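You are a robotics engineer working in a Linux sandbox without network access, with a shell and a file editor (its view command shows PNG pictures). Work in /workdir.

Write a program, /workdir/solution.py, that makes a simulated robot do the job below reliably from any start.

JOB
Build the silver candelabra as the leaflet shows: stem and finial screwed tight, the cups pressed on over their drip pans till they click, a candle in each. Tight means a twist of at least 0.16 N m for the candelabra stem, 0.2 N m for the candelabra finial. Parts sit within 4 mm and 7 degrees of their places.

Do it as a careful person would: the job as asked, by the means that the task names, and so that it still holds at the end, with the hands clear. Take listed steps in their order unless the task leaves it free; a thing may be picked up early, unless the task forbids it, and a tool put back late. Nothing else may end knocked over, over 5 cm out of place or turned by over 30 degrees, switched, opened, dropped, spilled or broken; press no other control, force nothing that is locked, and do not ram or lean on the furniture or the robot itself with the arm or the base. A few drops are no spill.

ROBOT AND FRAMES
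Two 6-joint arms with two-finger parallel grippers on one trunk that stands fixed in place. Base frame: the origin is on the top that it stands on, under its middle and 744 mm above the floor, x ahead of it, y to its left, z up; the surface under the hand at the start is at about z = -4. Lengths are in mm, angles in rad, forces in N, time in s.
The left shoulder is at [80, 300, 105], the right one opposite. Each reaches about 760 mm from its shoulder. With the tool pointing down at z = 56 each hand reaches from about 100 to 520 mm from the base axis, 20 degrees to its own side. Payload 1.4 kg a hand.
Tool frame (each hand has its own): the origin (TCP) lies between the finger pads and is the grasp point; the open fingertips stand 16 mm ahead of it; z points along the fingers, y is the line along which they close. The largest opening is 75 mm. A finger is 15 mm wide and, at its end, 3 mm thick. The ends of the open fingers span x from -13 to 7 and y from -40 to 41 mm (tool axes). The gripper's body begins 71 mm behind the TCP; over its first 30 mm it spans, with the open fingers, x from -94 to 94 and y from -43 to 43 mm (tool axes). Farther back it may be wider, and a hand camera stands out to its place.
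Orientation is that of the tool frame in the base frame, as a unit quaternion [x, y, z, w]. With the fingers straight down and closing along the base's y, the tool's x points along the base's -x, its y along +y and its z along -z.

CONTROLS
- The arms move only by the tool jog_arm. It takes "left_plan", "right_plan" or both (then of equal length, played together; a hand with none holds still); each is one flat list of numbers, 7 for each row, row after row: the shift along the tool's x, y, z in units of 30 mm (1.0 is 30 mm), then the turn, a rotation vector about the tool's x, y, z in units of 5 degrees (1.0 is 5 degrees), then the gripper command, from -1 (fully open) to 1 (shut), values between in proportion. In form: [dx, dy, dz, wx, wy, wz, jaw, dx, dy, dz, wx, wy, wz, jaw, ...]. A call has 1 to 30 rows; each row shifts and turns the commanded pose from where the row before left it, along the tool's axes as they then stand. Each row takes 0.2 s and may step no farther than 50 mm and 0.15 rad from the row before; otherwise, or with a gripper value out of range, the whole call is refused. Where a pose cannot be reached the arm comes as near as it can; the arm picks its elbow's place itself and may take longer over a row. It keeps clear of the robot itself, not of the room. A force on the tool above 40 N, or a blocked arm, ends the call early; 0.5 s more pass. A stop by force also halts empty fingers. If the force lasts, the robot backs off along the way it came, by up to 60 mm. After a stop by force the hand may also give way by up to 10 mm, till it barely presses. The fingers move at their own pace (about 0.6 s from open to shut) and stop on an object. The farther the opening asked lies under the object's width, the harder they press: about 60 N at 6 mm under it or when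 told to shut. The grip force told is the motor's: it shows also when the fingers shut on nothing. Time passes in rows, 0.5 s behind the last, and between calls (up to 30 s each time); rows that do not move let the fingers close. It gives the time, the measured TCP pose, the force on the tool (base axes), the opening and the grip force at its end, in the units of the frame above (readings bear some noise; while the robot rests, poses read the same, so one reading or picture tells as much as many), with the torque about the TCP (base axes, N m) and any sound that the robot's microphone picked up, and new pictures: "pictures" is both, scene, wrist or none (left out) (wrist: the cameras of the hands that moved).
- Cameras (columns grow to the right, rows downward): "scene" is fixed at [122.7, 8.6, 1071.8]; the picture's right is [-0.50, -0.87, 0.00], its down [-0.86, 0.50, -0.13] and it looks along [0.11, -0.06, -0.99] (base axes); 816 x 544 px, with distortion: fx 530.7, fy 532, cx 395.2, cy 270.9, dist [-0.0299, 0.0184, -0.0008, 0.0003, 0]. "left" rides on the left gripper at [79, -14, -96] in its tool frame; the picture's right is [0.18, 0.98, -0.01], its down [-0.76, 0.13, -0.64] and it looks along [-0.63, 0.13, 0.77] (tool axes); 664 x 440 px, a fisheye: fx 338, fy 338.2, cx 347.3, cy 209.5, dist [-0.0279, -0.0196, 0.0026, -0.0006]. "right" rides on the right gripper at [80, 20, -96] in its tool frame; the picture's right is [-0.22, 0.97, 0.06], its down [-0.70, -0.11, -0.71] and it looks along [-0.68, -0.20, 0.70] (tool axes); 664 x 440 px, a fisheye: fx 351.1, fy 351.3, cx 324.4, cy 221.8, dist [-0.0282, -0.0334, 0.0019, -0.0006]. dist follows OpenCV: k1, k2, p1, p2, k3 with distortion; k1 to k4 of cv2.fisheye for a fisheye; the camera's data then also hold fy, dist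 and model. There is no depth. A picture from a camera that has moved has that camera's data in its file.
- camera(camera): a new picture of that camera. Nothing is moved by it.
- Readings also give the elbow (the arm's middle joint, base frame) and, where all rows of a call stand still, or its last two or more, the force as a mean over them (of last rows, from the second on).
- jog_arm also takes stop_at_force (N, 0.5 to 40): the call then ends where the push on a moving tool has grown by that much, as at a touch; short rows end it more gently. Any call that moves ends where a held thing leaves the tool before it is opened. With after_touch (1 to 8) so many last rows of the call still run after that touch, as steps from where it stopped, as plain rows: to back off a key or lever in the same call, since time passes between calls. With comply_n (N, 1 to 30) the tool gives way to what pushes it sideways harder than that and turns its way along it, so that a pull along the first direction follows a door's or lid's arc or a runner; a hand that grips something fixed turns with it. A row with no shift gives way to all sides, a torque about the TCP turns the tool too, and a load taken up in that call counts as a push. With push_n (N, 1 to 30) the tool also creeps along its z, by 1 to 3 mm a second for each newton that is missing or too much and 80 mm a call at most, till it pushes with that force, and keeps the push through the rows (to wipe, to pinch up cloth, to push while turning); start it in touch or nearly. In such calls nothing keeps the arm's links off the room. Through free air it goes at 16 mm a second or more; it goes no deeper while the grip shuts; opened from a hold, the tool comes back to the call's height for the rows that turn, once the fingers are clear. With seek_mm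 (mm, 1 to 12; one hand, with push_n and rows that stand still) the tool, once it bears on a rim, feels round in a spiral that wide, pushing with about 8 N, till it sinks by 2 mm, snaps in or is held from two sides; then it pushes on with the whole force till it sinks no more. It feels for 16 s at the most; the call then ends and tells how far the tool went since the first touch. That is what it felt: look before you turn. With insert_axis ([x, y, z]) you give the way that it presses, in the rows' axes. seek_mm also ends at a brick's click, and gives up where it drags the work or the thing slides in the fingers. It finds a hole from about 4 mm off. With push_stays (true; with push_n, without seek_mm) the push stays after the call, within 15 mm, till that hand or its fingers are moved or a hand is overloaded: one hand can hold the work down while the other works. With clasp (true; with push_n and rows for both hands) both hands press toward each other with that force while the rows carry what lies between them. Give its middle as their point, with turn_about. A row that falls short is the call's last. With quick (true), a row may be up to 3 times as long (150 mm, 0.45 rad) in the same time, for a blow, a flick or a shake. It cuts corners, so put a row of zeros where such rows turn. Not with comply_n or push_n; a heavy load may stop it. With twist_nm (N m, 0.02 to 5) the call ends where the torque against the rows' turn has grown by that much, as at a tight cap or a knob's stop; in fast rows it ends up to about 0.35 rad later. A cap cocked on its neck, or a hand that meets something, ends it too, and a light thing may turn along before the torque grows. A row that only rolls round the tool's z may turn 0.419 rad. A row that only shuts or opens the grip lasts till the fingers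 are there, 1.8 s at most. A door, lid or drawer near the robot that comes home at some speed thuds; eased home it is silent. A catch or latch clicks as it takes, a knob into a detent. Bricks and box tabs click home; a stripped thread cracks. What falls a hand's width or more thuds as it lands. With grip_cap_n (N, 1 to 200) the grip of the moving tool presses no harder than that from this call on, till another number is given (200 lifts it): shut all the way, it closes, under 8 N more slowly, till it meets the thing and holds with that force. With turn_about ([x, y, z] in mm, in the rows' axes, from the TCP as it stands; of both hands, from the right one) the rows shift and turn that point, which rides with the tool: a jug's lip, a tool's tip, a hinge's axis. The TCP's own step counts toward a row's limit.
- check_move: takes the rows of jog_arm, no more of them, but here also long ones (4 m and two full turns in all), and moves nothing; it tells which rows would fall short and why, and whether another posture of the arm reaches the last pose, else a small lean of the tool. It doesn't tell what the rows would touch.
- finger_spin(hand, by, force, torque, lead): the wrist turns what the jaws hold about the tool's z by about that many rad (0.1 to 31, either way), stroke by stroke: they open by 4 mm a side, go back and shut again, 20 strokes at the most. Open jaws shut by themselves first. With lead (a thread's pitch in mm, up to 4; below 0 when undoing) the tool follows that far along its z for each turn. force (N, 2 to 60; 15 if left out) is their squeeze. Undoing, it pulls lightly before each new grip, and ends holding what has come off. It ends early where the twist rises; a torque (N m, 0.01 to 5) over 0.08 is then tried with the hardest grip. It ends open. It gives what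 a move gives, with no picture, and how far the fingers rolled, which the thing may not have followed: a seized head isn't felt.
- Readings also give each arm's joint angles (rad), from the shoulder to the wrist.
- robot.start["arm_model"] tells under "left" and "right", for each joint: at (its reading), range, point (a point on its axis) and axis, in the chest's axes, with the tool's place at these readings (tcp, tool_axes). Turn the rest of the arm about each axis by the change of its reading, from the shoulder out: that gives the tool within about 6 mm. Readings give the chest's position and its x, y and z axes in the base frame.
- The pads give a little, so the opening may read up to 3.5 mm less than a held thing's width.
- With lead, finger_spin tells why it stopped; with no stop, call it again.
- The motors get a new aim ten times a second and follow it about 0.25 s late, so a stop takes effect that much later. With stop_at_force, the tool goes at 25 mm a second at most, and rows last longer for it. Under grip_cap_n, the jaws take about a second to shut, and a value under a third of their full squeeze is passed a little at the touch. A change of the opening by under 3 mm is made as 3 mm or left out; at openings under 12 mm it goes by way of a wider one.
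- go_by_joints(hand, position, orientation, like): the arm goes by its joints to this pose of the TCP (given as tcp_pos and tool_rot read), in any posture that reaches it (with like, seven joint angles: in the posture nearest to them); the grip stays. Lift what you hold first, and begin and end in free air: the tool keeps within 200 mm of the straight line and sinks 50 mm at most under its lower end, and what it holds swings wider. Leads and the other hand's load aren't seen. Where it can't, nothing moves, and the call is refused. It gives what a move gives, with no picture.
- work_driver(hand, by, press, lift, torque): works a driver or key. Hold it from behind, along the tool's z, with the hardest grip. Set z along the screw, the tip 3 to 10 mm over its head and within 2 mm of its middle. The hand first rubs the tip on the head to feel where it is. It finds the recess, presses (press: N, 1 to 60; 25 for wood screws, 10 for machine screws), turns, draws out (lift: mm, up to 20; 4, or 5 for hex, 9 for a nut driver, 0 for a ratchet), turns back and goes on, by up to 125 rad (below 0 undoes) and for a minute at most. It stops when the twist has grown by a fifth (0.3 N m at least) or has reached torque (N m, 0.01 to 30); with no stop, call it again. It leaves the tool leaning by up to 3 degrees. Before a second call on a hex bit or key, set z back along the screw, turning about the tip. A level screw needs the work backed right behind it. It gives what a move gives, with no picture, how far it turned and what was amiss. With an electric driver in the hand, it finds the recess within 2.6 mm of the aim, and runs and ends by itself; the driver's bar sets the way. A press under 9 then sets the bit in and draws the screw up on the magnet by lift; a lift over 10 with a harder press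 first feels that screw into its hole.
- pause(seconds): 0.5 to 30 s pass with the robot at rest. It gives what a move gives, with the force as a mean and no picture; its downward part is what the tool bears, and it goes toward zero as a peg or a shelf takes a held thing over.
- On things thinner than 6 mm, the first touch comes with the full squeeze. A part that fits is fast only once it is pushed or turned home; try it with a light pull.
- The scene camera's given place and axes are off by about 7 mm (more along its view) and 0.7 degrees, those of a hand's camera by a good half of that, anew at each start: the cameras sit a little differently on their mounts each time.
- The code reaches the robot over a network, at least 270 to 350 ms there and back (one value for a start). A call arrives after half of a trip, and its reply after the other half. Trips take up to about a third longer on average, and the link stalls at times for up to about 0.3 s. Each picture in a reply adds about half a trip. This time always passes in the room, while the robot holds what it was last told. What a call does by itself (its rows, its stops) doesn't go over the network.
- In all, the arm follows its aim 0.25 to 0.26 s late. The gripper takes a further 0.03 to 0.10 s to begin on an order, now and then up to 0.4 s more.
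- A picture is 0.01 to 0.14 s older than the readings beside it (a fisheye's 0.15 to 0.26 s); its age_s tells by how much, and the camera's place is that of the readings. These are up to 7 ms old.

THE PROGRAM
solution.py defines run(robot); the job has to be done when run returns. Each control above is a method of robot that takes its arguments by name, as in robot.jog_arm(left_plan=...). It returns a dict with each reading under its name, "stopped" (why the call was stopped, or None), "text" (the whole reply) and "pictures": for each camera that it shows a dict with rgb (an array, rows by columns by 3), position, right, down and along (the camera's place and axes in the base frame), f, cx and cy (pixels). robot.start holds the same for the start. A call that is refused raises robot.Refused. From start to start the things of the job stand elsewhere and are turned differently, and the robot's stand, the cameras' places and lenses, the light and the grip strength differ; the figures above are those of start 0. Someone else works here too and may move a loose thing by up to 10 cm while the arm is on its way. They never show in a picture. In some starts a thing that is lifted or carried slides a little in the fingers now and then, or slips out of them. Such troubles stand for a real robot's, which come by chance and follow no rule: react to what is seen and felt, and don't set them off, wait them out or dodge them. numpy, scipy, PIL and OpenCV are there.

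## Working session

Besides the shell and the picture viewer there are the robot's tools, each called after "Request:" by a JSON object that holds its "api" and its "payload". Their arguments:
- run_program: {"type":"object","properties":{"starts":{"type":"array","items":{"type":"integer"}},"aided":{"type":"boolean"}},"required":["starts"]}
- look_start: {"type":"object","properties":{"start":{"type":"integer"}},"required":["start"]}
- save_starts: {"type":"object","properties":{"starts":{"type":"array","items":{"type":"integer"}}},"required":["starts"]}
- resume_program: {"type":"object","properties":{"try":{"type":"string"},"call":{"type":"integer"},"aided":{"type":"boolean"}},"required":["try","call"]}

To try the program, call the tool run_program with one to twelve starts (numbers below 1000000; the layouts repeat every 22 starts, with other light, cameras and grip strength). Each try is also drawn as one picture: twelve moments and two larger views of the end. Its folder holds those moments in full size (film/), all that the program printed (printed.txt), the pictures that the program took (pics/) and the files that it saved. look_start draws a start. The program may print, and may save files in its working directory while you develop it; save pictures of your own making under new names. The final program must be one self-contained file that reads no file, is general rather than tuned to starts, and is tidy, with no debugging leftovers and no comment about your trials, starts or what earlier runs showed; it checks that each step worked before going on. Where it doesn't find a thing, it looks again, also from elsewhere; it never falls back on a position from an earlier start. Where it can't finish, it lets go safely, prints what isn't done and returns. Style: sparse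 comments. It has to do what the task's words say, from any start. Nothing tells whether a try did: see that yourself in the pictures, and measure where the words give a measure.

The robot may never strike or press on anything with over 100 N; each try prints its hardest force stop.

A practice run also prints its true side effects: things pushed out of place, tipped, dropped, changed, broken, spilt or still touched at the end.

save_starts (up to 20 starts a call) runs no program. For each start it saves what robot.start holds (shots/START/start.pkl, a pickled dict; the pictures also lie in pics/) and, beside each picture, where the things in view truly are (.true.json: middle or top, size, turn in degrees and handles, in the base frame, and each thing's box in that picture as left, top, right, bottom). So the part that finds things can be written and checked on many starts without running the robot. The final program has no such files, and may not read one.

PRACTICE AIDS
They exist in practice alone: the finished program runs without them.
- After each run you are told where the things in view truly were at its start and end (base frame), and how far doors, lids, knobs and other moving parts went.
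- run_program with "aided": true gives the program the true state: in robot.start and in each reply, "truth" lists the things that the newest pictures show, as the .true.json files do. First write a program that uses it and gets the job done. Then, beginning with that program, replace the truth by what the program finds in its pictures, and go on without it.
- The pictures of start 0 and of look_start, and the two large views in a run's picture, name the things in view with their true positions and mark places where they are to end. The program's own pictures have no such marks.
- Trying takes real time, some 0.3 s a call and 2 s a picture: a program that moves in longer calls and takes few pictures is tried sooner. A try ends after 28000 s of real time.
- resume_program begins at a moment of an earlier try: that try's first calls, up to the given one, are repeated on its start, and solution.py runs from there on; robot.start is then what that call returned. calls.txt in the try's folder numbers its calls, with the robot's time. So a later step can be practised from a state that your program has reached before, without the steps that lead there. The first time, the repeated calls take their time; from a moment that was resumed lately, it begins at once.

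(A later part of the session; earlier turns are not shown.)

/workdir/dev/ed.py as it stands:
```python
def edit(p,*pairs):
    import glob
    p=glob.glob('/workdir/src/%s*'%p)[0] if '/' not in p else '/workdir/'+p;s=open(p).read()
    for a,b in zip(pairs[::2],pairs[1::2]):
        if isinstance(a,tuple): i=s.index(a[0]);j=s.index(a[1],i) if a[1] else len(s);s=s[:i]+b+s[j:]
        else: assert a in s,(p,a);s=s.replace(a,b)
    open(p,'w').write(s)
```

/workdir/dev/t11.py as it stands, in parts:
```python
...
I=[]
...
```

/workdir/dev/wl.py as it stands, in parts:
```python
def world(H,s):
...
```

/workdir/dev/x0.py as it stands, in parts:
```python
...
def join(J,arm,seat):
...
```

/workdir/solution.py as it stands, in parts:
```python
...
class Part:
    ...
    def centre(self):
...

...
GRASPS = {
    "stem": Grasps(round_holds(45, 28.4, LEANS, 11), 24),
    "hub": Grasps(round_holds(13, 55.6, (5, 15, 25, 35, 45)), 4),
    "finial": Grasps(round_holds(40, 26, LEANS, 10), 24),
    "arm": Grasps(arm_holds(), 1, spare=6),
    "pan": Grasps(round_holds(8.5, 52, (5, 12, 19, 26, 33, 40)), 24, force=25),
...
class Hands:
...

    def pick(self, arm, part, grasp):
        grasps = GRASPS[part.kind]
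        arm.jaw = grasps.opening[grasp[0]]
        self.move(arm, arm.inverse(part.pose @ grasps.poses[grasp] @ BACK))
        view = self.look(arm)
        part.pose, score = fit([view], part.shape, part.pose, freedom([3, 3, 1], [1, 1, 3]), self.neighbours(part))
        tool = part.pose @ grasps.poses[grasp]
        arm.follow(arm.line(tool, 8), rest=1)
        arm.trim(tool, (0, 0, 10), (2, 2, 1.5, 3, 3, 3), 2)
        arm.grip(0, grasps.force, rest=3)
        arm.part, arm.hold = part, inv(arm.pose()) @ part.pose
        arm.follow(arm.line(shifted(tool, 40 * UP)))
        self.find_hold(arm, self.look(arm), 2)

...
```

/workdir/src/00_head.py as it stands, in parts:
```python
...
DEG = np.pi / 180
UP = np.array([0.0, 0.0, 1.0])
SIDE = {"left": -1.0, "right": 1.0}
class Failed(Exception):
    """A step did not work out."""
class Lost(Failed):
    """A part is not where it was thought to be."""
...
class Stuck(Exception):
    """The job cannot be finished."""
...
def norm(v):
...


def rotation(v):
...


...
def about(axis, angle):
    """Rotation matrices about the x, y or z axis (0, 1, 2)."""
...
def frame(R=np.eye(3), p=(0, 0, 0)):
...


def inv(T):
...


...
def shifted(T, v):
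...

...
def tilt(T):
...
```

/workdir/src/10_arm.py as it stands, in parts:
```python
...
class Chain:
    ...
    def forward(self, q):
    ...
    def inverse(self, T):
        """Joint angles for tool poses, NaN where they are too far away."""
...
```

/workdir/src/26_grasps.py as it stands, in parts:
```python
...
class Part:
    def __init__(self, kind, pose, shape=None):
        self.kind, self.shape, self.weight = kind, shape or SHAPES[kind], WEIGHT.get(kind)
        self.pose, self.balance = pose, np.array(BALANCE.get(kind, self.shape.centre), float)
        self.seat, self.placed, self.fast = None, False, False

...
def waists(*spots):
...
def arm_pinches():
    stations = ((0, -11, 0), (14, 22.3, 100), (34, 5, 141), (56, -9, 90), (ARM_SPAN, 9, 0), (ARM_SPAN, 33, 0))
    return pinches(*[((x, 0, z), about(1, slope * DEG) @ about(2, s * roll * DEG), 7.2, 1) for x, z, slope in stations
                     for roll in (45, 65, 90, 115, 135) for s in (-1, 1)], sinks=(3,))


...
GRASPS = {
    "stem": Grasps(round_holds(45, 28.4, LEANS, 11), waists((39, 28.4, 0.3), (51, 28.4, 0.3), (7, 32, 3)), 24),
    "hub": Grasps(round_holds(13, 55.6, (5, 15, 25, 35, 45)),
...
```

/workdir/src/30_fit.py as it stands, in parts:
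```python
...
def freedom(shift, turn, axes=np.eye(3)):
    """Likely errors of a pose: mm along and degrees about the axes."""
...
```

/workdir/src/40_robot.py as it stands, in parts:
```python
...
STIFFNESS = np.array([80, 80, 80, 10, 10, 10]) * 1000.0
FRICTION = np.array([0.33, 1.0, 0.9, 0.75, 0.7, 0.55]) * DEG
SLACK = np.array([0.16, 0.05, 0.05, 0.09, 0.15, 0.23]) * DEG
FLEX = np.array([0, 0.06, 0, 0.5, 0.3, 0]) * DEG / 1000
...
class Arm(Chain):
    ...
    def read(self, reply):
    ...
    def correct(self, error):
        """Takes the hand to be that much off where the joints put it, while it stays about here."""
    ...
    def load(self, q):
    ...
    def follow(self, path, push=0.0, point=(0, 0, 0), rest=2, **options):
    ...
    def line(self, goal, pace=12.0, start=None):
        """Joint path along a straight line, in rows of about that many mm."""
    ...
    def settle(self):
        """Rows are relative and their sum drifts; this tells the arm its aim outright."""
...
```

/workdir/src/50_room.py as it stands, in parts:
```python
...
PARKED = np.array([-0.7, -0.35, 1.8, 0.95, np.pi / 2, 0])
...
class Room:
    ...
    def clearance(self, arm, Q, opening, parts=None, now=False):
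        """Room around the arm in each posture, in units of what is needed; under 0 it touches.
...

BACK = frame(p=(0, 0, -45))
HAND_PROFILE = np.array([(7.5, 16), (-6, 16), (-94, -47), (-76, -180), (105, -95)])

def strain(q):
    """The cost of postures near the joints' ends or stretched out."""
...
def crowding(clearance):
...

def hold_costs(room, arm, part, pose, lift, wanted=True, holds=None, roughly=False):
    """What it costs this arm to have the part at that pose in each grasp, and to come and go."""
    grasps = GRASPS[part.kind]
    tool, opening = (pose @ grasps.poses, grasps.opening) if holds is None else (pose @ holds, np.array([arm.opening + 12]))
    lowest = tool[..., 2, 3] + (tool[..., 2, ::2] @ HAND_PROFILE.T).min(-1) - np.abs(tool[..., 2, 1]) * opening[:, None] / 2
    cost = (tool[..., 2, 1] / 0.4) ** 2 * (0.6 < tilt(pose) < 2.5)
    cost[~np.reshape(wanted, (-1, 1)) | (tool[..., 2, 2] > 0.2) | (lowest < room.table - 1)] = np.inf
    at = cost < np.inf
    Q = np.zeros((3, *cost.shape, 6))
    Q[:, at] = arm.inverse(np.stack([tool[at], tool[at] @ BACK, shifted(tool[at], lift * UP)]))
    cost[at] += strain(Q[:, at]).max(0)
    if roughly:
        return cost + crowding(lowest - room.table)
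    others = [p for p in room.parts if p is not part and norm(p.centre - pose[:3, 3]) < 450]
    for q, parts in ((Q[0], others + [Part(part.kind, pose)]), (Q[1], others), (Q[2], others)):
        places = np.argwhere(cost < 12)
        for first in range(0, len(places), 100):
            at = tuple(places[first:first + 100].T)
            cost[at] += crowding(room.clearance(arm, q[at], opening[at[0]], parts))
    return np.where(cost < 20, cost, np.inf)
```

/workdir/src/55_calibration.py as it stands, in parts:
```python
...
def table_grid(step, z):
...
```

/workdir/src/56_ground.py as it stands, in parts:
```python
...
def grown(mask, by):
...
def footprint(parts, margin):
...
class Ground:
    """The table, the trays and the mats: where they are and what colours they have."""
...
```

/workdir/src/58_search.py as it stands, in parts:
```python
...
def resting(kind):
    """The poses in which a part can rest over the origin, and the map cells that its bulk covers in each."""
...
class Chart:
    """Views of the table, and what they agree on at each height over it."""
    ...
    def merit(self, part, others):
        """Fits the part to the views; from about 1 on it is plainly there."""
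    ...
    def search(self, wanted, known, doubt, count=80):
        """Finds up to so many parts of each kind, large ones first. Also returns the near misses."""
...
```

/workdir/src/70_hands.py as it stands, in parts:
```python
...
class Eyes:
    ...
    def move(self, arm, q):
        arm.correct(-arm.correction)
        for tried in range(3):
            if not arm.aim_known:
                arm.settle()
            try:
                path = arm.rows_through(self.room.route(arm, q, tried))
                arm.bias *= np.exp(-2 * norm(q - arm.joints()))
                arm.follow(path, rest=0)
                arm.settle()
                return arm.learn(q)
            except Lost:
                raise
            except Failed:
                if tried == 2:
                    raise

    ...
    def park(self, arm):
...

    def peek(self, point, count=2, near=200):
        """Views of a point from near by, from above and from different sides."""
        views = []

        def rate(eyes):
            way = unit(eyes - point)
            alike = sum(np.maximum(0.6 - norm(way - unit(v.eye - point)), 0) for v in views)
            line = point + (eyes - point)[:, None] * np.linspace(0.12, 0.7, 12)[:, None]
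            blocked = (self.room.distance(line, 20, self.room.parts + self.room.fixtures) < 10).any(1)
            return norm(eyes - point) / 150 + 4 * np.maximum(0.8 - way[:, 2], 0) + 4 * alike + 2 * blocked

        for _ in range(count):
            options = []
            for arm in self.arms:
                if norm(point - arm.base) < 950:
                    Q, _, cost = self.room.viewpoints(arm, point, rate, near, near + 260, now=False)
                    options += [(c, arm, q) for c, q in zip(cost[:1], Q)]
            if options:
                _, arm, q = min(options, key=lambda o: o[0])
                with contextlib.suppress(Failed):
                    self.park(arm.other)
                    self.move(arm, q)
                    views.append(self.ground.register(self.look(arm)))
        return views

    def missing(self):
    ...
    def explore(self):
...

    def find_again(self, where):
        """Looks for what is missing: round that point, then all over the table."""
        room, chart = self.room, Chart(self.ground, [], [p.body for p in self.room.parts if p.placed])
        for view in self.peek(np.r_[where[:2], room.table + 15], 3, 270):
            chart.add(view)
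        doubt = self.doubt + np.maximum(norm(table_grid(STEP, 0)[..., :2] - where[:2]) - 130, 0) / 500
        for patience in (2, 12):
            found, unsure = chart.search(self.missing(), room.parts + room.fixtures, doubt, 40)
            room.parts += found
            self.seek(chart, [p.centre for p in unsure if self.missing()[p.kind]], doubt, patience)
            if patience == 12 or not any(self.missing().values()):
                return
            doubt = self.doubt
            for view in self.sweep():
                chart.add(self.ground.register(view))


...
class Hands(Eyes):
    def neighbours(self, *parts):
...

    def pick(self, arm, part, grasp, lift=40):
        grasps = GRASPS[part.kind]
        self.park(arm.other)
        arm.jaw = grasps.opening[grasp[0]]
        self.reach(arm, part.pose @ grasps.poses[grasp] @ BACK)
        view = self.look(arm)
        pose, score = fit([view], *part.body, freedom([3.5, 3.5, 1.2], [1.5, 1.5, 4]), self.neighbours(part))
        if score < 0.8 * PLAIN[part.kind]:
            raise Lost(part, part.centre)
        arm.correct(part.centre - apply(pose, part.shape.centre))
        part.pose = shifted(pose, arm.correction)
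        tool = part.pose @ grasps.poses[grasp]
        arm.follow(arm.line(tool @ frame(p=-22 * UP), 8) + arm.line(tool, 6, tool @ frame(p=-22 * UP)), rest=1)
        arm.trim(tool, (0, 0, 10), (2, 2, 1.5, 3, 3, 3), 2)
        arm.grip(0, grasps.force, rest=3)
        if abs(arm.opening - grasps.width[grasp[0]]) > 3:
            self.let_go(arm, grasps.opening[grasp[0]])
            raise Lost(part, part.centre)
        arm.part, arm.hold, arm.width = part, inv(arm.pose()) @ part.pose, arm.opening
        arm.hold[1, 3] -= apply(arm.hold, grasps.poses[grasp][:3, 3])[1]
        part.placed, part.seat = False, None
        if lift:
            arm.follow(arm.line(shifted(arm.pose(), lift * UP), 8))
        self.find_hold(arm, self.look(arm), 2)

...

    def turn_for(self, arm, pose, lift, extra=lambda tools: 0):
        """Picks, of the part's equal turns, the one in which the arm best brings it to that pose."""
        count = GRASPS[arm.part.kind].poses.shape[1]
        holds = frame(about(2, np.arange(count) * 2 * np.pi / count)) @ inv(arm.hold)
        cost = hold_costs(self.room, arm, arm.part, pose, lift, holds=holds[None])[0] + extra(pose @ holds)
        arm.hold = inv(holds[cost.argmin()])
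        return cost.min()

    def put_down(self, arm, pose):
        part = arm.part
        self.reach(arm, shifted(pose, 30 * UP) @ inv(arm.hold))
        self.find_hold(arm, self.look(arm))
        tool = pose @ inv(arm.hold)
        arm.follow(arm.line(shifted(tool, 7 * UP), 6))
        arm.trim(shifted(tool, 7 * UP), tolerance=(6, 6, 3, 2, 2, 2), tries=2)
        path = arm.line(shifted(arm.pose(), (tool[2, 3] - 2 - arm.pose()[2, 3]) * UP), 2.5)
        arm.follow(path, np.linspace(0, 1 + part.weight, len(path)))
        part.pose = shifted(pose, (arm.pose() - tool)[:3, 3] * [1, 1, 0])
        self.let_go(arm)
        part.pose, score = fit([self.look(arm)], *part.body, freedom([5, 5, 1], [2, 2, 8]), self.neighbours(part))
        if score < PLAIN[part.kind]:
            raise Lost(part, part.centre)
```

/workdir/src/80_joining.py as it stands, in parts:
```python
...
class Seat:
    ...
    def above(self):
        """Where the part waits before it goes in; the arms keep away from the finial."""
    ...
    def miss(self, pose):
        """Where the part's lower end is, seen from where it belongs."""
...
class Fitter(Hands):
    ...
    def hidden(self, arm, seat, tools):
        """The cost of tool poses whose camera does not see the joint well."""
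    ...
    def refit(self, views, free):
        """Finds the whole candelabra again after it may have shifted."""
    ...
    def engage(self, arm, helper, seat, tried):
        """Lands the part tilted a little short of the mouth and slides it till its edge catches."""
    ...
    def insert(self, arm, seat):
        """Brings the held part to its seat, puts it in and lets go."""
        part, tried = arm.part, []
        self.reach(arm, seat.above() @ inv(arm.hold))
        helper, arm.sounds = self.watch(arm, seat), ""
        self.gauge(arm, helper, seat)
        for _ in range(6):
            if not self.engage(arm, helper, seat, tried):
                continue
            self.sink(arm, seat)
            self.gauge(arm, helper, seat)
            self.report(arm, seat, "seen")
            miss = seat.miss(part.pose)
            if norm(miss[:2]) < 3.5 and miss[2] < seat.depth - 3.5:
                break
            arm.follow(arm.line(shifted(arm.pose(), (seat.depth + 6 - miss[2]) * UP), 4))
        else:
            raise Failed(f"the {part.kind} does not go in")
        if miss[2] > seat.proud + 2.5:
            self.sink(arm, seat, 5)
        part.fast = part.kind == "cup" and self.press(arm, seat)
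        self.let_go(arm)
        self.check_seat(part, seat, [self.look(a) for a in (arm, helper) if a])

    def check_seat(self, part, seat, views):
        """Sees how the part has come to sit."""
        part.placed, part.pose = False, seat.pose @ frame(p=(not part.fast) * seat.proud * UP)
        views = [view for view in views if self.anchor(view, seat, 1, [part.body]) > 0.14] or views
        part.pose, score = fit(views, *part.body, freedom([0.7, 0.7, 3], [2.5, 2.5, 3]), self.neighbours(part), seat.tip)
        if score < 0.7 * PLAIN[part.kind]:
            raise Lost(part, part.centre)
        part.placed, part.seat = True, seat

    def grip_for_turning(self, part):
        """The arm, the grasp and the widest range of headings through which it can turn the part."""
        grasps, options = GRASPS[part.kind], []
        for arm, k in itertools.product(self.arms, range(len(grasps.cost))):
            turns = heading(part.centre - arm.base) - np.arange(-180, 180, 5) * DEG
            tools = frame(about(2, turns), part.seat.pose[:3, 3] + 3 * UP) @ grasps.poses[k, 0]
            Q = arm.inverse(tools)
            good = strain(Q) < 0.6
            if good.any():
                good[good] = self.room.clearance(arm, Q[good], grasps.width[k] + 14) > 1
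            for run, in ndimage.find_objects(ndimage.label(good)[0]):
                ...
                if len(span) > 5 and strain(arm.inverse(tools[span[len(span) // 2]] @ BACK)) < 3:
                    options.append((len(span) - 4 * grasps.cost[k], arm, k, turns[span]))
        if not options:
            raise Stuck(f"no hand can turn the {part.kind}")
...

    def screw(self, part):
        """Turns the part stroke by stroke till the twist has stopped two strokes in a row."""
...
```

```bash
cd /workdir && export OMP_NUM_THREADS=1 && python3 - <<'E'
exec(open('/workdir/dev/ed.py').read())
edit('26',"waists((39, 28.4, 0.3), (51, 28.4, 0.3), (7, 32, 3))","waists((40, 28.4, 0.2), (50, 28.4, 0.2), (59, 28.4, 2), (72, 24, 3), (20, 29, 3))",
"self.seat, self.placed, self.fast = None, False, False","self.seat, self.placed, self.fast, self.merit, self.examined = None, kind == \"foot\", False, 0.0, False",
"for roll in (45, 65, 90, 115, 135) for s","for roll in (10, 40, 65, 90, 115, 140, 170) for s")
edit('50',("def hold_costs",None),'''def hold_costs(room, arm, part, pose, lift, wanted=slice(None), holds=None, roughly=False):
    """What it costs this arm to have the part at that pose in each grasp, and to come and go."""
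    grasps = GRASPS[part.kind]
    holds, opening = (grasps.poses[wanted], grasps.opening[wanted]) if holds is None else (holds, np.array([arm.opening + 12]))
    tool = pose @ holds
    lowest = tool[..., 2, 3] + (tool[..., 2, ::2] @ HAND_PROFILE.T).min(-1) - np.abs(tool[..., 2, 1]) * opening[:, None] / 2
    at = (tool[..., 2, 2] < 0.2) & (lowest > room.table - 3)
    Q, cost = np.zeros((3, *at.shape, 6)), np.full(at.shape, np.inf)
    Q[:, at] = arm.inverse(np.stack([tool[at], tool[at] @ BACK, shifted(tool[at], lift * UP)]))
    cost[at] = strain(Q[:, at]).max(0) + (tool[at][:, 2, 1] / 0.4) ** 2 * (0.6 < tilt(pose) < 2.5)
    if roughly:
        return cost + crowding(lowest - room.table)
    others = [p for p in room.parts if p is not part and norm(p.centre - pose[:3, 3]) < 450]
    for q, parts in ((Q[0], others + [Part(part.kind, pose)]), (Q[1], others), (Q[2], others)):
        places = np.argwhere(cost < HOPELESS)
        for first in range(0, len(places), 100):
            at = tuple(places[first:first + 100].T)
            cost[at] += crowding(room.clearance(arm, q[at], opening[at[0]], parts))
    return np.where(cost < HOPELESS, cost, np.inf)


def lift_for(part):
    """How far a part goes straight up before it is free."""
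    return 35 if tilt(part.pose) < 0.5 and (part.kind in ("arm", "candle") or part.centre[2] > 70) else 14
''',"BACK = frame(p=(0, 0, -45))\n","BACK, HOPELESS = frame(p=(0, 0, -45)), 40\n")
edit('70',"def peek(self, point, count=2, near=200):","def peek(self, point, count=2, near=200, steep=0.9):",
"4 * np.maximum(0.8 - way[:, 2], 0)","4 * np.maximum(np.abs(steep - way[:, 2]) - 0.1, 0)",
"def pick(self, arm, part, grasp, lift=40):","def pick(self, arm, part, grasp):",
"grasps.width[grasp[0]]) > 3:","grasps.width[grasp[0]]) > (3 if grasps.proper[grasp[0]] else 5):",
'''        if lift:
            arm.follow(arm.line(shifted(arm.pose(), lift * UP), 8))
''','''        lifted = shifted(arm.pose(), lift_for(part) * UP)
        arm.follow(arm.line(lifted, 7) + (arm.line(tool @ BACK, 12, lifted) if lift_for(part) < 20 else []))
''',
'''    def find_again(self''','''    def examine(self, part):
        """Has a closer look at a loose part."""
        chart, part.examined = Chart(self.ground, []), True
        chart.views = self.peek(part.centre, 3)
        if chart.views and chart.merit(part, [p for p in self.room.parts + self.room.fixtures if p is not part]) < 0.95:
            raise Lost(part, part.centre)

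    def find_again(self''',
("    def turn_for","    def put_down"),'''    def turn_for(self, arm, pose, lift=30, extra=lambda tools: 0, roughly=False):
        """Picks, of the part's equal turns, the one in which the arm best brings it to that pose."""
        count = GRASPS[arm.part.kind].poses.shape[1]
        holds = frame(about(2, np.arange(count) * 2 * np.pi / count)) @ inv(arm.hold)
        cost = hold_costs(self.room, arm, arm.part, pose, lift, holds=holds[None], roughly=roughly)[0] + extra(pose @ holds)
        arm.hold = inv(holds[cost.argmin()])
        return cost.min()

''')
edit('80','''        self.reach(arm, seat.above() @ inv(arm.hold))
''','''        arm.correct(-arm.correction)
        if self.turn_for(arm, seat.pose, seat.lift, functools.partial(self.hidden, arm, seat)) > 25:
            raise Failed(f"the {part.kind} sits badly in the fingers")
        self.reach(arm, seat.above() @ inv(arm.hold))
''','''        part.placed, part.seat = True, seat

''','''        miss, askew = seat.miss(part.pose), tilt(inv(seat.pose) @ part.pose)
        if not part.fast and (norm(miss[:2]) > 3 or miss[2] > seat.proud + 3 or askew > (6 + seat.proud) * DEG):
            raise Failed(f"the {part.kind} does not sit right")
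        part.placed, part.seat = True, seat

''')
open('/workdir/src/90_planning.py','w').write('''

# ---------------------------------------------------------------- planning

HOSTS = {"stem": "foot", "hub": "stem", "finial": "hub", "arm": "hub", "pan": "arm", "cup": "arm", "candle": "cup"}
STAGE = {kind: k for k, kind in enumerate(["foot", *HOSTS])}
DETOUR = 3.0


def seats_for(kind, parts, hub_turn=0.0):
    """The seats for that kind, each with the part that sits in it."""
    turns = np.arange(4) * np.pi / 2 if kind == "arm" else [hub_turn * (kind == "hub")]
    seats = [Seat(kind, host, turn) for host in parts if host.placed and host.kind == HOSTS[kind] for turn in turns]
    return [(seat, next((p for p in parts if p.kind == kind and norm(seat.miss(p.pose) * [1, 1, 0.4]) < 14), None)) for seat in seats]


class Stops:
    """Poses to set a part down in on its way. Their costs are rough till they come into question."""

    def __init__(self, room, part, poses, fees, wanted):
        self.room, self.part, self.poses, self.fees, self.wanted = room, part, poses, fees, wanted
        self.costs, self.exact = None, np.zeros(len(poses), bool)

    def cost(self, pose, roughly):
        return np.float32([hold_costs(self.room, arm, self.part, pose, 30, self.wanted, roughly=roughly).min(-1) for arm in self.room.arms])

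    def best(self, source, goal):
        """The cost by way of the best stop, its pose, and the cost of each hold there."""
        if self.costs is None:
            self.costs = np.array([self.cost(pose, True) for pose in self.poses])
        while True:
            there, onward = ((self.costs + end[:, self.wanted]).min((1, 2)) for end in (source, goal))
            total = there + np.minimum(onward, HOPELESS) + self.fees
            k = total.argmin()
            if self.exact[k]:
                costs = np.full(source.shape, np.inf)
                costs[:, self.wanted] = self.costs[k]
                return total[k], self.poses[k], costs
            self.costs[k], self.exact[k] = self.cost(self.poses[k], False), True


class Builder(Fitter):
    def __init__(self, robot):
        super().__init__(robot)
        self.grudges, self.hub_turn = {kind: np.zeros((2, len(g.cost))) for kind, g in GRASPS.items()}, 0.0

    @contextlib.contextmanager
    def looking_ahead(self, kind):
        """The room as it will be once all parts of that kind are on."""
        real, parts = self.room.parts, self.built()
        for stage in list(HOSTS)[:STAGE[kind]]:
            for seat, part in seats_for(stage, parts, self.hub_turn):
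                if part is None:
                    parts.append(Part(stage, seat.pose))
                    parts[-1].seat, parts[-1].placed = seat, True
        self.room.parts = parts + [p for p in real if STAGE[p.kind] > STAGE[kind] and not p.placed]
        try:
            yield seats_for(kind, parts, self.hub_turn)
        finally:
            self.room.parts = real

    def pick_costs(self, part):
        grasps = GRASPS[part.kind]
        costs = np.array([hold_costs(self.room, arm, part, part.pose, lift_for(part)) for arm in self.arms])
        return costs + (np.where(grasps.proper, 0.3, 1) * grasps.cost + self.grudges[part.kind])[..., None]

    def seat_costs(self, seat, part):
        grasps = GRASPS[seat.kind]
        costs = np.full((2, len(grasps.cost)), np.inf)
        for arm, row in zip(self.arms, costs):
            cost = hold_costs(self.room, arm, part, seat.pose, seat.lift, grasps.proper)
            cost[cost < np.inf] += self.hidden(arm, seat, seat.pose @ grasps.poses[grasps.proper][cost < np.inf])
            row[grasps.proper] = cost.min(-1)
        return costs + 0.7 * grasps.cost

    def outlook(self, hub_turn):
        """How hard the seats will be to reach with the hub turned like that."""
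        self.hub_turn, total = hub_turn, 0
        for kind in ("hub", "arm", "pan", "candle"):
            with self.looking_ahead(kind) as seats:
                total += sum(min(self.seat_costs(*pair).min(), HOPELESS) for pair in seats)
        return total

    def free_poses(self, part):
        """Poses in which the part can rest on a free spot of the table, and a fee for each."""
        room, spots = self.room, table_grid(STEP, 0)[..., :2]
        taken = footprint([p for p in room.parts + room.fixtures if p is not part], 2) | ~grown(self.ground.top, -50)
        taken |= np.kron(room.heights > 0, np.ones((4, 4), bool)) | (norm(spots - self.built()[0].centre[:2]) < 95)
        space, reaches = ndimage.distance_transform_edt(~taken) * STEP, [norm(spots - arm.base[:2]) for arm in self.arms]
        fee = (np.maximum(part.shape.radius + 45 - space, 0) / 25) ** 2 + np.maximum(100 - spots[..., 0], 0) / 40
        rests, poses, fees = steady(part.kind), [], []
        for reach in reaches * 3 + [np.maximum(*reaches)] * 3:
            cell = np.unravel_index(np.argmin(fee + ((reach - 340) / 130) ** 2), fee.shape)
            poses += list(shifted(rests, [*spots[cell], room.table]))
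            fees += [DETOUR + fee[cell]] * len(rests)
            fee[norm(spots - spots[cell]) < 70] += 20
        return poses, np.array(fees)

    def stops(self, part, ends):
        wanted = np.unique([np.argsort(end, axis=1)[:, :40] for end in ends])
        return Stops(self.room, part, *self.free_poses(part), wanted)

    def carry(self, part, picks, place, costs):
        """Takes the part to a seat or to a pose on the table."""
        grasps = GRASPS[part.kind]
        total = picks + costs[..., None]
        if total.min() == np.inf:
            raise Stuck(f"no hand can move the {part.kind}")
        side, *grasp = np.unravel_index(total.argmin(), total.shape)
        alike = np.exp(-4 * ((grasps.poses[:, 0] - grasps.poses[grasp[0], 0])[:, :3, :3] ** 2).sum((1, 2)))
        self.grudges[part.kind][side] += 0.3 + alike
        self.pick(self.arms[side], part, tuple(grasp))
        if isinstance(place, Seat):
            self.insert(self.arms[side], place)
        else:
            self.set_down(self.arms[side], place)
        self.grudges[part.kind][:] = 0

    def set_down(self, arm, pose=None):
        arm.correct(-arm.correction)
        if pose is None or self.turn_for(arm, pose) > 15:
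            poses, fees = self.free_poses(arm.part)
            best = np.argsort([self.turn_for(arm, pose, roughly=True) for pose in poses] + fees)[:20]
            pose = poses[min(best, key=lambda k: self.turn_for(arm, poses[k]) + fees[k])]
            self.turn_for(arm, pose)
        self.put_down(arm, pose)

    def set_aside(self, part, picks):
        source, proper = picks.min(-1), np.where([GRASPS[part.kind].proper] * 2, GRASPS[part.kind].cost, np.inf)
        self.carry(part, picks, *self.stops(part, [source, proper]).best(source, proper)[1:])

    def make_room(self, kind):
        """Moves a part away that would be hard to get at under the growing candelabra. Tells if it did."""
        for part in self.room.parts:
            if not part.placed and STAGE[part.kind] >= STAGE[kind] + (NEEDED[kind] == 1) and norm(part.centre - self.built()[0].centre) < 260:
                with self.looking_ahead(part.kind):
                    later = self.pick_costs(part).min()
                if later > 4 and (picks := self.pick_costs(part)).min() < min(later - 3, 8):
                    self.set_aside(part, picks)
                    return True
        return False

    def unblock(self, part, cost):
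        """Moves a neighbour away that keeps the hand from the part. Tells if it did."""
        real = self.room.parts
        near = [p for p in real if p is not part and not p.placed and norm(p.centre - part.centre) < 220]
        options = []
        for group in [*itertools.combinations(near, 1), *itertools.combinations(near, 2)]:
            self.room.parts = [p for p in real if p not in group]
            options.append((self.pick_costs(part).min() + DETOUR * len(group), group))
        self.room.parts = real
        for total, group in sorted(options, key=lambda o: o[0])[:4]:
            picks, other = min(((self.pick_costs(p), p) for p in group), key=lambda o: o[0].min())
            if total + picks.min() < cost:
                self.set_aside(other, picks)
                return True
        return False

    def install(self, kind):
        """Brings one part of that kind to a seat, or a step nearer; seats that will get harder come first."""
        parts = [p for p in self.room.parts if p.kind == kind]
        seats = seats_for(kind, self.room.parts, self.hub_turn)
        picks = {p: self.pick_costs(p) for p in parts if not p.placed or kind == "arm" and not self.resting_on(p)}
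        with self.looking_ahead(kind) as full:
            goals = [(self.seat_costs(*pair)) for pair in full]
        ends = {(p, k): self.seat_costs(seat, p) for p in picks for k, (seat, sitter) in enumerate(seats)
                if sitter is None or sitter is p and not p.placed}
        stops = self.stops(parts[0], [*(c.min(-1) for c in picks.values()), *goals, *ends.values()])

        def way(part, k, goal):
            source = picks[part].min(-1)
            direct = ((source + goal).min(), seats[k][0], goal)
            return direct if direct[0] < DETOUR + source.min() + goal.min() else min(direct, stops.best(source, goal), key=lambda w: w[0])

        now = {key: way(*key, goal) for key, goal in ends.items()}
        later = {(p, k): 0 if p.placed and sitter is p else 99 if p.placed else min(way(p, k, goals[k])[0], 12 + min(picks[p].min(), 99))
                 for p in parts for k, (_, sitter) in enumerate(seats)}
        pairings = [list(zip(parts, order)) for order in itertools.permutations(range(len(seats)))]
        _, key = min(((sum(map(later.get, pairs)) - later[key] + 1.1 * min(now[key][0], 999), key)
                      for pairs in pairings for key in pairs if key in now), key=lambda o: o[0])
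        part, cost = key[0], picks[key[0]].min()
        if not (part.placed or part.examined) and (cost > 2 or part.merit < 1.15):
            self.examine(part)
        elif cost < 4 or not self.unblock(part, cost):
            self.carry(part, picks[part], *now[key][1:])

    def resting_on(self, host):
        direct = [p for p in self.built() if p.seat and p.seat.host is host]
        return direct + [p for part in direct for p in self.resting_on(part)]

    def inspect(self):
        """Finds the candelabra again, and gives up the parts that are no longer on it."""
        built = self.built()
        views = self.peek(np.mean([p.centre for p in built], 0), 3, 260, 0.6)
        if self.refit(views, freedom([4, 4, 0.5], [0, 0, 6 * (len(built) > 2)])) < 0.15:
            foot, away = built[0], norm(table_grid(STEP, 0)[..., :2] - built[0].centre[:2])
            views += self.peek(foot.centre, 3, 300)
            for found in sum(Chart(self.ground, views).search({"foot": 1}, self.room.fixtures, np.float32(away > 190)), [])[:1]:
                shift = (found.centre - foot.centre) * [1, 1, 0]
                for part in built:
                    part.pose = shifted(part.pose, shift)
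            self.refit(views, freedom([2, 2, 0.5], [0, 0, 20 * (len(built) > 2)]))
        for part in built[1:]:
            if fit(views, *part.body, freedom(1.5, 1.5), self.neighbours(part))[1] < 0.6 * PLAIN[part.kind]:
                self.room.parts = [p for p in self.room.parts if p not in [part, *self.resting_on(part)]]

    def next_kind(self):
        return next((kind for kind in HOSTS if sum(p.kind == kind for p in self.built()) < NEEDED[kind]), None)

    def recover(self, trouble):
        if isinstance(trouble, Lost) and not trouble.part.placed and trouble.part in self.room.parts:
            self.room.parts.remove(trouble.part)
        for arm in self.arms:
            if not arm.aim_known:
                arm.settle()
            if arm.part is not None:
                self.park(arm.other)
                with contextlib.suppress(Failed):
                    arm.follow(arm.line(shifted(arm.pose(), 25 * UP), 6))
                self.set_down(arm)
        if not isinstance(trouble, Lost) or trouble.part.placed or trouble.where[2] > self.room.table + 70:
            self.inspect()
        if any(self.missing().values()):
            self.find_again(trouble.where if isinstance(trouble, Lost) else self.built()[0].centre)

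    def build(self):
        self.explore()
        if self.missing()["foot"]:
            raise Stuck("the foot is not to be found")
        trouble, failures = None, 0
        for _ in range(150):
            try:
                if trouble:
                    self.recover(trouble)
                trouble, kind = None, self.next_kind()
                slack = [p for p in self.built() if p.kind in ("stem", "finial") and not p.fast]
                if kind in ("stem", "hub") and not slack:
                    self.hub_turn = min(np.arange(6) * np.pi / 12, key=self.outlook)
                if slack:
                    self.screw(slack[0])
                elif kind is None:
                    self.inspect()
                    if self.next_kind() is None:
                        return
                elif all(p.placed for p in self.room.parts if p.kind == kind):
                    failures += 8
                    raise Failed(f"a {kind} is not to be found")
                elif not self.make_room(kind):
                    self.install(kind)
            except Failed as error:
                print(error)
                trouble, failures = error, failures + 1
            if failures > 30:
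                break
        raise Stuck("too much has gone wrong")

    def withdraw(self):
        for arm in self.arms:
            with contextlib.suppress(Failed):
                if arm.part is not None:
                    self.set_down(arm)
        for arm in self.arms:
            with contextlib.suppress(Failed):
                self.park(arm)


def run(robot):
    builder = Builder(robot)
    try:
        builder.build()
        print("The candelabra is built.")
    except (Stuck, Failed, robot.Refused) as error:
        done = [p.kind for p in builder.built() if p.fast or p.kind not in ("stem", "finial", "cup")]
        left = [f"{count - done.count(kind)} {kind}" for kind, count in NEEDED.items() if done.count(kind) < count]
        print(f"Stopped, as {error}. Not done: {', '.join(left)}.")
    builder.withdraw()
''')
E
cat > dev/mock.py <<'E'
# kinematic mock: python3 dev/mock.py [-v] S...
exec(open('/workdir/dev/lib.py').read());exec(open('/workdir/dev/wl.py').read())
VERB='-v' in sys.argv
class M:
    class Refused(Exception): pass
    def __init__(s):
        s.start=pickle.load(open('/workdir/shots/0/start.pkl','rb'));s.r=dict(s.start,stopped=None);s.c={h:Chain(h) for h in SIDE};s.w=0;s.strokes=0
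        for h in SIDE: s.start[h+'_joint angles']=s.r[h+'_joint angles']=np.insert(PARKED,2,0)
    def jog_arm(s,**k):
        for h,c in s.c.items():
            T=c.forward(np.delete(s.r[h+'_joint angles'],2))
            for r in np.reshape(k.get(h+'_plan',[]),(-1,7)):
                assert norm(r[:3])<=5/3 and norm(r[3:6])<=1.718,r
                T=T@frame(rotation(r[3:6]*5*DEG),r[:3]*30);s.r[h+'_opening']=37.5*(1-r[6]) or s.w;s.r['time']+=.2
            s.r[h+'_joint angles']=np.insert(c.inverse(T),2,0)
        s.r['time']+=.85;s.strokes+='twist_nm' in k
        return dict(s.r,heard='snap',stopped='torque' if 'twist_nm' in k and s.strokes%3!=1 else None)
    def go_by_joints(s,**k): s.r['time']+=1;return dict(s.r)
FRICTION*=0;SLACK*=0;FLEX*=0;STIFFNESS*=1e6
def fit(v,g,p,*a,**k): return p,.5
Eyes.look=lambda s,a:type('V',(),dict(arm=a,pose=a.pose()@a.mount,eye=(a.pose()@a.mount)[:3,3]))()
Ground.register=lambda s,v:v;Chart.merit=lambda *a:2;Eyes.explore=lambda s:None;Fitter.report=lambda *a:None
O=[]
def wrapm(cls,name,before):
    f=getattr(cls,name)
    def g(*a,**k): before(*a,**k);return f(*a,**k)
    setattr(cls,name,g)
def carry(s,part,picks,place,costs):
    t=picks+costs[...,None];a,k,j=np.unravel_index(t.argmin(),t.shape);G=GRASPS[part.kind];rb.w=G.width[k];seat=isinstance(place,Seat)
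    if VERB: print(part.kind,part.centre,'lr'[a],k,'pick %.1f place %.1f'%(picks[a,k,j],costs[a,k]),'seat' if seat else 'table',(place.pose if seat else place)[:3,3],'lean %.0f'%(180-tilt(G.poses[k,0])/DEG),'cpu %.0f'%(time.time()-t0),flush=True)
    O.append(part.kind[:2]+'lr'[a].upper()+'^'*part.placed+('' if seat else '_')+('[%.0f,%.0f]'%(picks[a,k,j],costs[a,k]) if max(picks[a,k,j],costs[a,k])>3.5 else ''))
wrapm(Builder,'carry',carry);wrapm(Builder,'screw',lambda s,p:setattr(rb,'w',GRASPS[p.kind].width[0]))
def rec(s,t):
    O.append('!(%s)'%t)
    if VERB: import traceback;print(*[f.name for f in traceback.extract_tb(t.__traceback__)])
    if sum(o[0]=='!' for o in O)>3: raise Stuck('mock')
wrapm(Builder,'recover',rec)
_w=Fitter.watch
def watch(*a):
    h=_w(*a)
    if not h: O.append('nohelper')
    return h
Fitter.watch=watch
_g=Fitter.grip_for_turning
def gft(*a): r=_g(*a);O.append('%s%.0f'%(r[0].name[0],np.ptp(r[2])/DEG));return r
Fitter.grip_for_turning=gft
if __name__=='__main__':
  for s in [int(a) for a in sys.argv[1:] if a!='-v']:
    rb=M();B=world(Builder(rb),s);O.clear();t0=time.time()
    for p in B.room.parts:
        p.merit=2
        if p.kind=='cup' and tilt(p.pose)>1.85: p.pose=shifted(resting('cup')[0][3],[130,-60,B.room.table])
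    try:
        with contextlib.redirect_stdout(sys.stdout if VERB else None): B.build()
    except Stuck as e: O.append('STUCK %s'%e)
    print(s,'cpu%.0f t%.0f'%(time.time()-t0,rb.r['time']),*O,flush=True)
E
python3 - <<'E'
exec(open('/workdir/dev/ed.py').read())
edit('90',"class Stops:",'''def steady(kind):
    """Some of the poses in which a part can be left lying or standing."""
    poses = resting(kind)[0]
    angles = np.round(np.arctan2(poses[:, 2, 1], poses[:, 2, 2]) / DEG)
    return np.vstack([poses[angles == a][::max(1, (angles == a).sum() // 12)] for a in STEADY.get(kind, RESTS[kind])])


class Stops:''',"DETOUR = 3.0\n",'STEADY = {"arm": [80, -80], "cup": [0, 77], "pan": [0], "candle": [0]}\nDETOUR = 3.0\n')
E
timeout 500 python3 dev/mock.py -v 0 2>&1 | cut -c1-200 | tail -50
```

```text
stem [442.14  84.82  14.24] l 7 pick 0.2 place 0.6 seat [421.58 -32.18  33.11] lean 53 cpu 5
the stem does not go in
build install g carry insert
stem [123.   709.    13.39] l 7 pick 1.5 place 0.6 seat [421.58 -32.18  33.11] lean 53 cpu 11
the stem does not go in
build install g carry insert
stem [123.   709.    13.39] l 7 pick 2.8 place 0.6 seat [421.58 -32.18  33.11] lean 53 cpu 18
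the stem does not go in
build install g carry insert
stem [123.   709.    13.39] l 7 pick 4.1 place 0.6 seat [421.58 -32.18  33.11] lean 53 cpu 24
the stem does not go in
build install g carry insert
0 cpu25 t480 stL !(the stem does not go in) stL !(the stem does not go in) stL !(the stem does not go in) stL[4,1] !(the stem does not go in) STUCK mock
```

```bash
cd /workdir && export OMP_NUM_THREADS=1 && python3 - <<'E'
exec(open('/workdir/dev/ed.py').read())
edit('dev/mock.py',"_w=Fitter.watch","_e=Fitter.engage\ndef engage(s,a,h,seat,t): _e(s,a,h,seat,t);a.follow(a.line(seat.pose@inv(a.hold)));return True\nFitter.engage=engage;Fitter.sink=lambda *a:0\n_w=Fitter.watch")
edit('90','''        taken |= np.kron(room.heights > 0, np.ones((4, 4), bool)) | (norm(spots - self.built()[0].centre[:2]) < 95)
''','''        away = norm(spots - self.built()[0].centre[:2])
        taken |= np.kron(room.heights > 0, np.ones((4, 4), bool)) | (away < 95)
''',"np.maximum(100 - spots[..., 0], 0) / 40\n","np.maximum(100 - spots[..., 0], 0) / 40 + away / 600\n")
E
timeout 500 python3 dev/mock.py -v 0 2>&1 | cut -c1-200 | tail -50
```

```text
stem [442.14  84.82  14.24] l 7 pick 0.2 place 0.6 seat [421.58 -32.18  33.11] lean 53 cpu 5
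the path is out of reach
build g screw follow
the path is out of reach
build g screw follow
the path is out of reach
build g screw follow
the path is out of reach
build g screw follow
0 cpu12 t232 stL r170 !(the path is out of reach) r170 !(the path is out of reach) r170 !(the path is out of reach) r170 !(the path is out of reach) STUCK mock
```

```bash
cd /workdir && export OMP_NUM_THREADS=1 && python3 - <<'E'
exec(open('/workdir/dev/ed.py').read())
edit('80',"arm, k, turns[span]))","arm, k, turns[span[:-1]]))","for arm, k in itertools.product(self.arms, range(len(grasps.cost))):","for arm, k in itertools.product(self.arms, range(grasps.proper.sum())):")
E
timeout 500 python3 dev/mock.py -v 0 2>&1 | cut -c1-200 | tail -50
```

```text
stem [442.14  84.82  14.24] l 7 pick 0.2 place 0.6 seat [421.58 -32.18  33.11] lean 53 cpu 5
hub [131.05 -16.51   9.67] r 4 pick 1.6 place 0.1 seat [421.32 -32.38 118.11] lean 25 cpu 10
finial [157.69 281.63  12.39] r 70 pick 2.4 place 0.0 table [105.   -73.    -0.78] lean 45 cpu 14
finial [105.   -73.    33.17] r 2 pick 0.1 place 0.2 seat [421.26 -32.43 140.11] lean 30 cpu 17
arm [297.85 264.85  20.23] l 670 pick 0.6 place 0.4 seat [439.17 -22.45 140.19] lean 74 cpu 26
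arm [474.16  -2.95 150.29] r 636 pick 3.9 place 0.9 seat [431.24 -50.34 140.1 ] lean 82 cpu 35
arm [309.28 126.24  12.84] l 626 pick 0.8 place 0.9 seat [439.17 -22.45 140.19] lean 86 cpu 44
arm [220.39 199.11  15.79] r 1121 pick 1.4 place 3.2 seat [403.35 -42.41 140.03] lean 69 cpu 51
arm [618.21 263.64   9.6 ] l 1125 pick 1.3 place 3.2 seat [411.28 -14.53 140.12] lean 69 cpu 57
pan [ 303.14 -202.1    20.05] l 6 pick 0.1 place 0.1 seat [374.69  50.93 163.67] lean 26 cpu 60
pan [ 223.51 -203.96   19.71] r 6 pick 0.1 place 0.1 seat [337.77 -78.98 163.25] lean 26 cpu 62
pan [ 462.72 -196.29   19.67] r 6 pick 0.1 place 0.2 seat [ 467.68 -115.9   163.55] lean 26 cpu 63
pan [ 383.35 -199.57   20.32] l 10 pick 0.2 place 0.3 seat [504.61  14.01 163.97] lean 40 cpu 64
cup [244.4   27.51  12.56] r 7 pick 0.3 place 0.6 seat [337.76 -78.99 165.55] lean 53 cpu 67
cup [226.97 -52.92  12.9 ] r 9 pick 0.3 place 1.2 seat [374.69  50.93 165.97] lean 57 cpu 72
cup [ 185.06 -118.79   12.76] l 7 pick 0.2 place 0.9 seat [504.6   14.   166.27] lean 53 cpu 75
cup [ 402.39 -422.43   13.14] r 18 pick 1.3 place 2.2 seat [ 467.68 -115.91  165.85] lean 90 cpu 78
candle [ 467.43 -348.07   57.08] r 4 pick 0.1 place 0.3 seat [337.71 -79.03 185.55] lean 40 cpu 80
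candle [ 387.88 -350.53   57.2 ] r 4 pick 0.1 place 0.3 seat [ 467.62 -115.96  185.85] lean 40 cpu 82
candle [ 224.81 -326.12   56.96] l 6 pick 0.2 place 0.5 seat [504.54  13.96 186.27] lean 53 cpu 84
candle [ 308.12 -353.16   57.02] r 6 pick 0.2 place 0.5 seat [374.63  50.88 185.97] lean 53 cpu 85
0 cpu86 t1086 stL r155 huR fiR_ fiR l125 arL arR^[4,1] arL arR arL paL paR paR paL cuR cuR cuL cuR caR caR caL caR
```

```bash
cd /workdir && export OMP_NUM_THREADS=1; python3 dev/mock.py $(seq 1 11) > /tmp/a.txt 2>&1 & python3 dev/mock.py $(seq 12 21) >/tmp/b.txt 2>&1; wait; cat /tmp/a.txt /tmp/b.txt | cut -c1-330
```

```text
Still running in the background as job /tmp/bash_jobs.1000/0550fe483dd3 (pid 6304).
```

```bash
sleep 60; cat /tmp/a.txt /tmp/b.txt | cut -c1-330
```

```text
1 cpu704 t6569 stR_ stR r170 huR_ huR fiR_ fiR r135 arR arR^ arR[0,4] arR^ arR_ arR arR^ arR^ arR^ arR^ arR^ arR^ arR^ arR^ arR^ arR^ arR^ arR^ arR^ arR^ arR^ arR^ arR^ arR^ arR^ arR^ arR^ arR^ arR^ arR^ arR^ arR^ arR^ arR^ arR^ arR^ arR^ arR^ arR^ arR^ arR^ arR^ arR^ arR^ arR^ arR^ arR^ arR^ arR^ arR^ arR^ arR^ arR^ arR^ arR^ a
2 cpu156 t1168 stL r170 huR fiL r135 arR arR^ arL arR^ arL arL^ arL paR paR paR paR cuR cuR cuR cuR_ cuL caR caR caR caR
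12 cpu120 t1215 stL_ stR r170 huR fiR r135 arR arR^ arL arR^ arL arR_ arR paR paR paR paR cuR cuR cuR cuR_ cuR caR caR caR caR
13 cpu110 t1205 cuR_ stR_ stR r170 huR fiR_ fiR r135 arL arR arR^ arL^ arR arL paR paR paR paR cuR cuR cuR cuR caR caR caR caR
14 cpu123 t1163 stL l170 huL_ huL fiL l135 arL arL^ arL arL_ arR arR^ arL[1,4] paL paL paL paL cuR cuR cuL_ cuL cuR caR caL caR caL
15 cpu109 t1109 stR r170 huL fiL_ fiR r135 arL_ arL arR arR_ arL arL paR paR paR paR cuR cuR cuR cuR caR caR caR caR
```

```bash
kill -- -$(cat /tmp/bash_jobs.1000/0550fe483dd3/pid); cd /workdir && export OMP_NUM_THREADS=1 && python3 - <<'E'
exec(open('/workdir/dev/ed.py').read())
edit('dev/mock.py',"    t=picks+costs","    if sum(o[:2]==part.kind[:2] for o in O)>11: raise Stuck('loop')\n    t=picks+costs")
E
timeout 500 python3 dev/mock.py -v 3 > /tmp/a.txt 2>&1 & timeout 500 python3 dev/mock.py -v 16 >/tmp/b.txt 2>&1; wait; cat /tmp/a.txt /tmp/b.txt | cut -c1-130
```

```text
stem [600.59 310.53  15.17] l 115 pick 0.7 place 0.1 table [ 81.89 146.44  17.97] lean 117 cpu 6
stem [111.    95.    13.84] r 7 pick 0.2 place 0.6 seat [267.43   3.37  33.1 ] lean 53 cpu 12
hub [214.47 184.23  17.8 ] l 4 pick 0.1 place 0.1 seat [267.47   3.5  118.1 ] lean 25 cpu 17
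finial [ 464.27 -103.14   13.65] r 7 pick 0.3 place 1.0 seat [267.48   3.53 140.1 ] lean 53 cpu 19
arm [240.18 275.55  15.66] l 398 pick 0.2 place 0.4 seat [287.31  -1.66 140.1 ] lean 67 cpu 29
arm [326.11 -11.8  150.04] r 79 pick 0.1 place 0.4 seat [262.29 -16.3  140.13] lean 40 cpu 38
arm [433.39 190.59  17.37] l 190 pick 0.4 place 1.4 seat [287.31  -1.66 140.1 ] lean 71 cpu 48
arm [504.41  28.93   9.09] l 889 pick 0.8 place 3.2 seat [272.67  23.36 140.07] lean 78 cpu 57
arm [282.84  62.17 149.96] l 31 pick 0.1 place 0.1 seat [247.65   8.73 140.1 ] lean 37 cpu 64
arm [208.86  18.9  150.06] l 31 pick 0.0 place 0.2 seat [272.67  23.36 140.07] lean 37 cpu 71
arm [282.84  62.17 149.96] l 31 pick 0.1 place 0.1 seat [247.65   8.73 140.1 ] lean 37 cpu 78
arm [208.86  18.9  150.06] l 31 pick 0.0 place 0.2 seat [272.67  23.36 140.07] lean 37 cpu 86
arm [282.84  62.17 149.96] l 31 pick 0.1 place 0.1 seat [247.65   8.73 140.1 ] lean 37 cpu 93
arm [208.86  18.9  150.06] l 31 pick 0.0 place 0.2 seat [272.67  23.36 140.07] lean 37 cpu 101
arm [282.84  62.17 149.96] l 31 pick 0.1 place 0.1 seat [247.65   8.73 140.1 ] lean 37 cpu 108
arm [208.86  18.9  150.06] l 31 pick 0.0 place 0.2 seat [272.67  23.36 140.07] lean 37 cpu 116
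3 cpu122 t776 stL_ stR l170 huL fiR l135 arL arR^ arL arL arL^ arL^ arL^ arL^ arL^ arL^ arL^ arL^ STUCK loop
stem [ 248.94 -238.78    6.34] r 7 pick 0.7 place 0.5 seat [ 368.56 -342.98   26.38] lean 53 cpu 5
hub [ 325.11 -128.05   11.24] r 3 pick 0.2 place 0.5 seat [ 368.67 -342.39  111.38] lean 15 cpu 9
finial [334.59 -36.45  14.26] r 16 pick 0.8 place 1.5 seat [ 368.7  -342.24  133.38] lean 80 cpu 11
arm [ 159.67 -184.26    2.8 ] r 189 pick 0.1 place 0.1 seat [ 363.61 -322.39  133.25] lean 71 cpu 19
arm [123.54 -49.45   1.44] l 658 pick 1.1 place 1.5 seat [ 388.56 -337.15  133.32] lean 79 cpu 28
arm [ 427.41 -327.12  143.15] r 988 pick 1.5 place 3.5 seat [ 373.79 -362.1   133.51] lean 37 cpu 39
arm [ 498.7  -130.83   10.34] r 121 pick 0.4 place 0.1 table [173.51  82.26   0.27] lean 113 cpu 50
arm [137.    63.     1.99] l 658 pick 1.0 place 1.5 seat [ 388.56 -337.15  133.32] lean 79 cpu 60
arm [ 383.77 -400.87  143.71] r 79 pick 0.1 place 0.4 seat [ 348.84 -347.34  133.44] lean 40 cpu 69
arm [ 310.01 -357.23  143.51] r 79 pick 0.1 place 0.4 seat [ 373.79 -362.1   133.51] lean 40 cpu 78
arm [ 383.77 -400.87  143.71] r 79 pick 0.1 place 0.4 seat [ 348.84 -347.34  133.44] lean 40 cpu 88
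arm [ 310.01 -357.23  143.51] r 79 pick 0.1 place 0.4 seat [ 373.79 -362.1   133.51] lean 40 cpu 97
arm [ 383.77 -400.87  143.71] r 79 pick 0.1 place 0.4 seat [ 348.84 -347.34  133.44] lean 40 cpu 107
arm [ 310.01 -357.23  143.51] r 79 pick 0.1 place 0.4 seat [ 373.79 -362.1   133.51] lean 40 cpu 116
arm [ 383.77 -400.87  143.71] r 79 pick 0.1 place 0.4 seat [ 348.84 -347.34  133.44] lean 40 cpu 125
16 cpu134 t779 stR r170 huR fiR r135 arR arL arR^ arR_ arL arR^ arR^ arR^ arR^ arR^ arR^ arR^ STUCK loop
```

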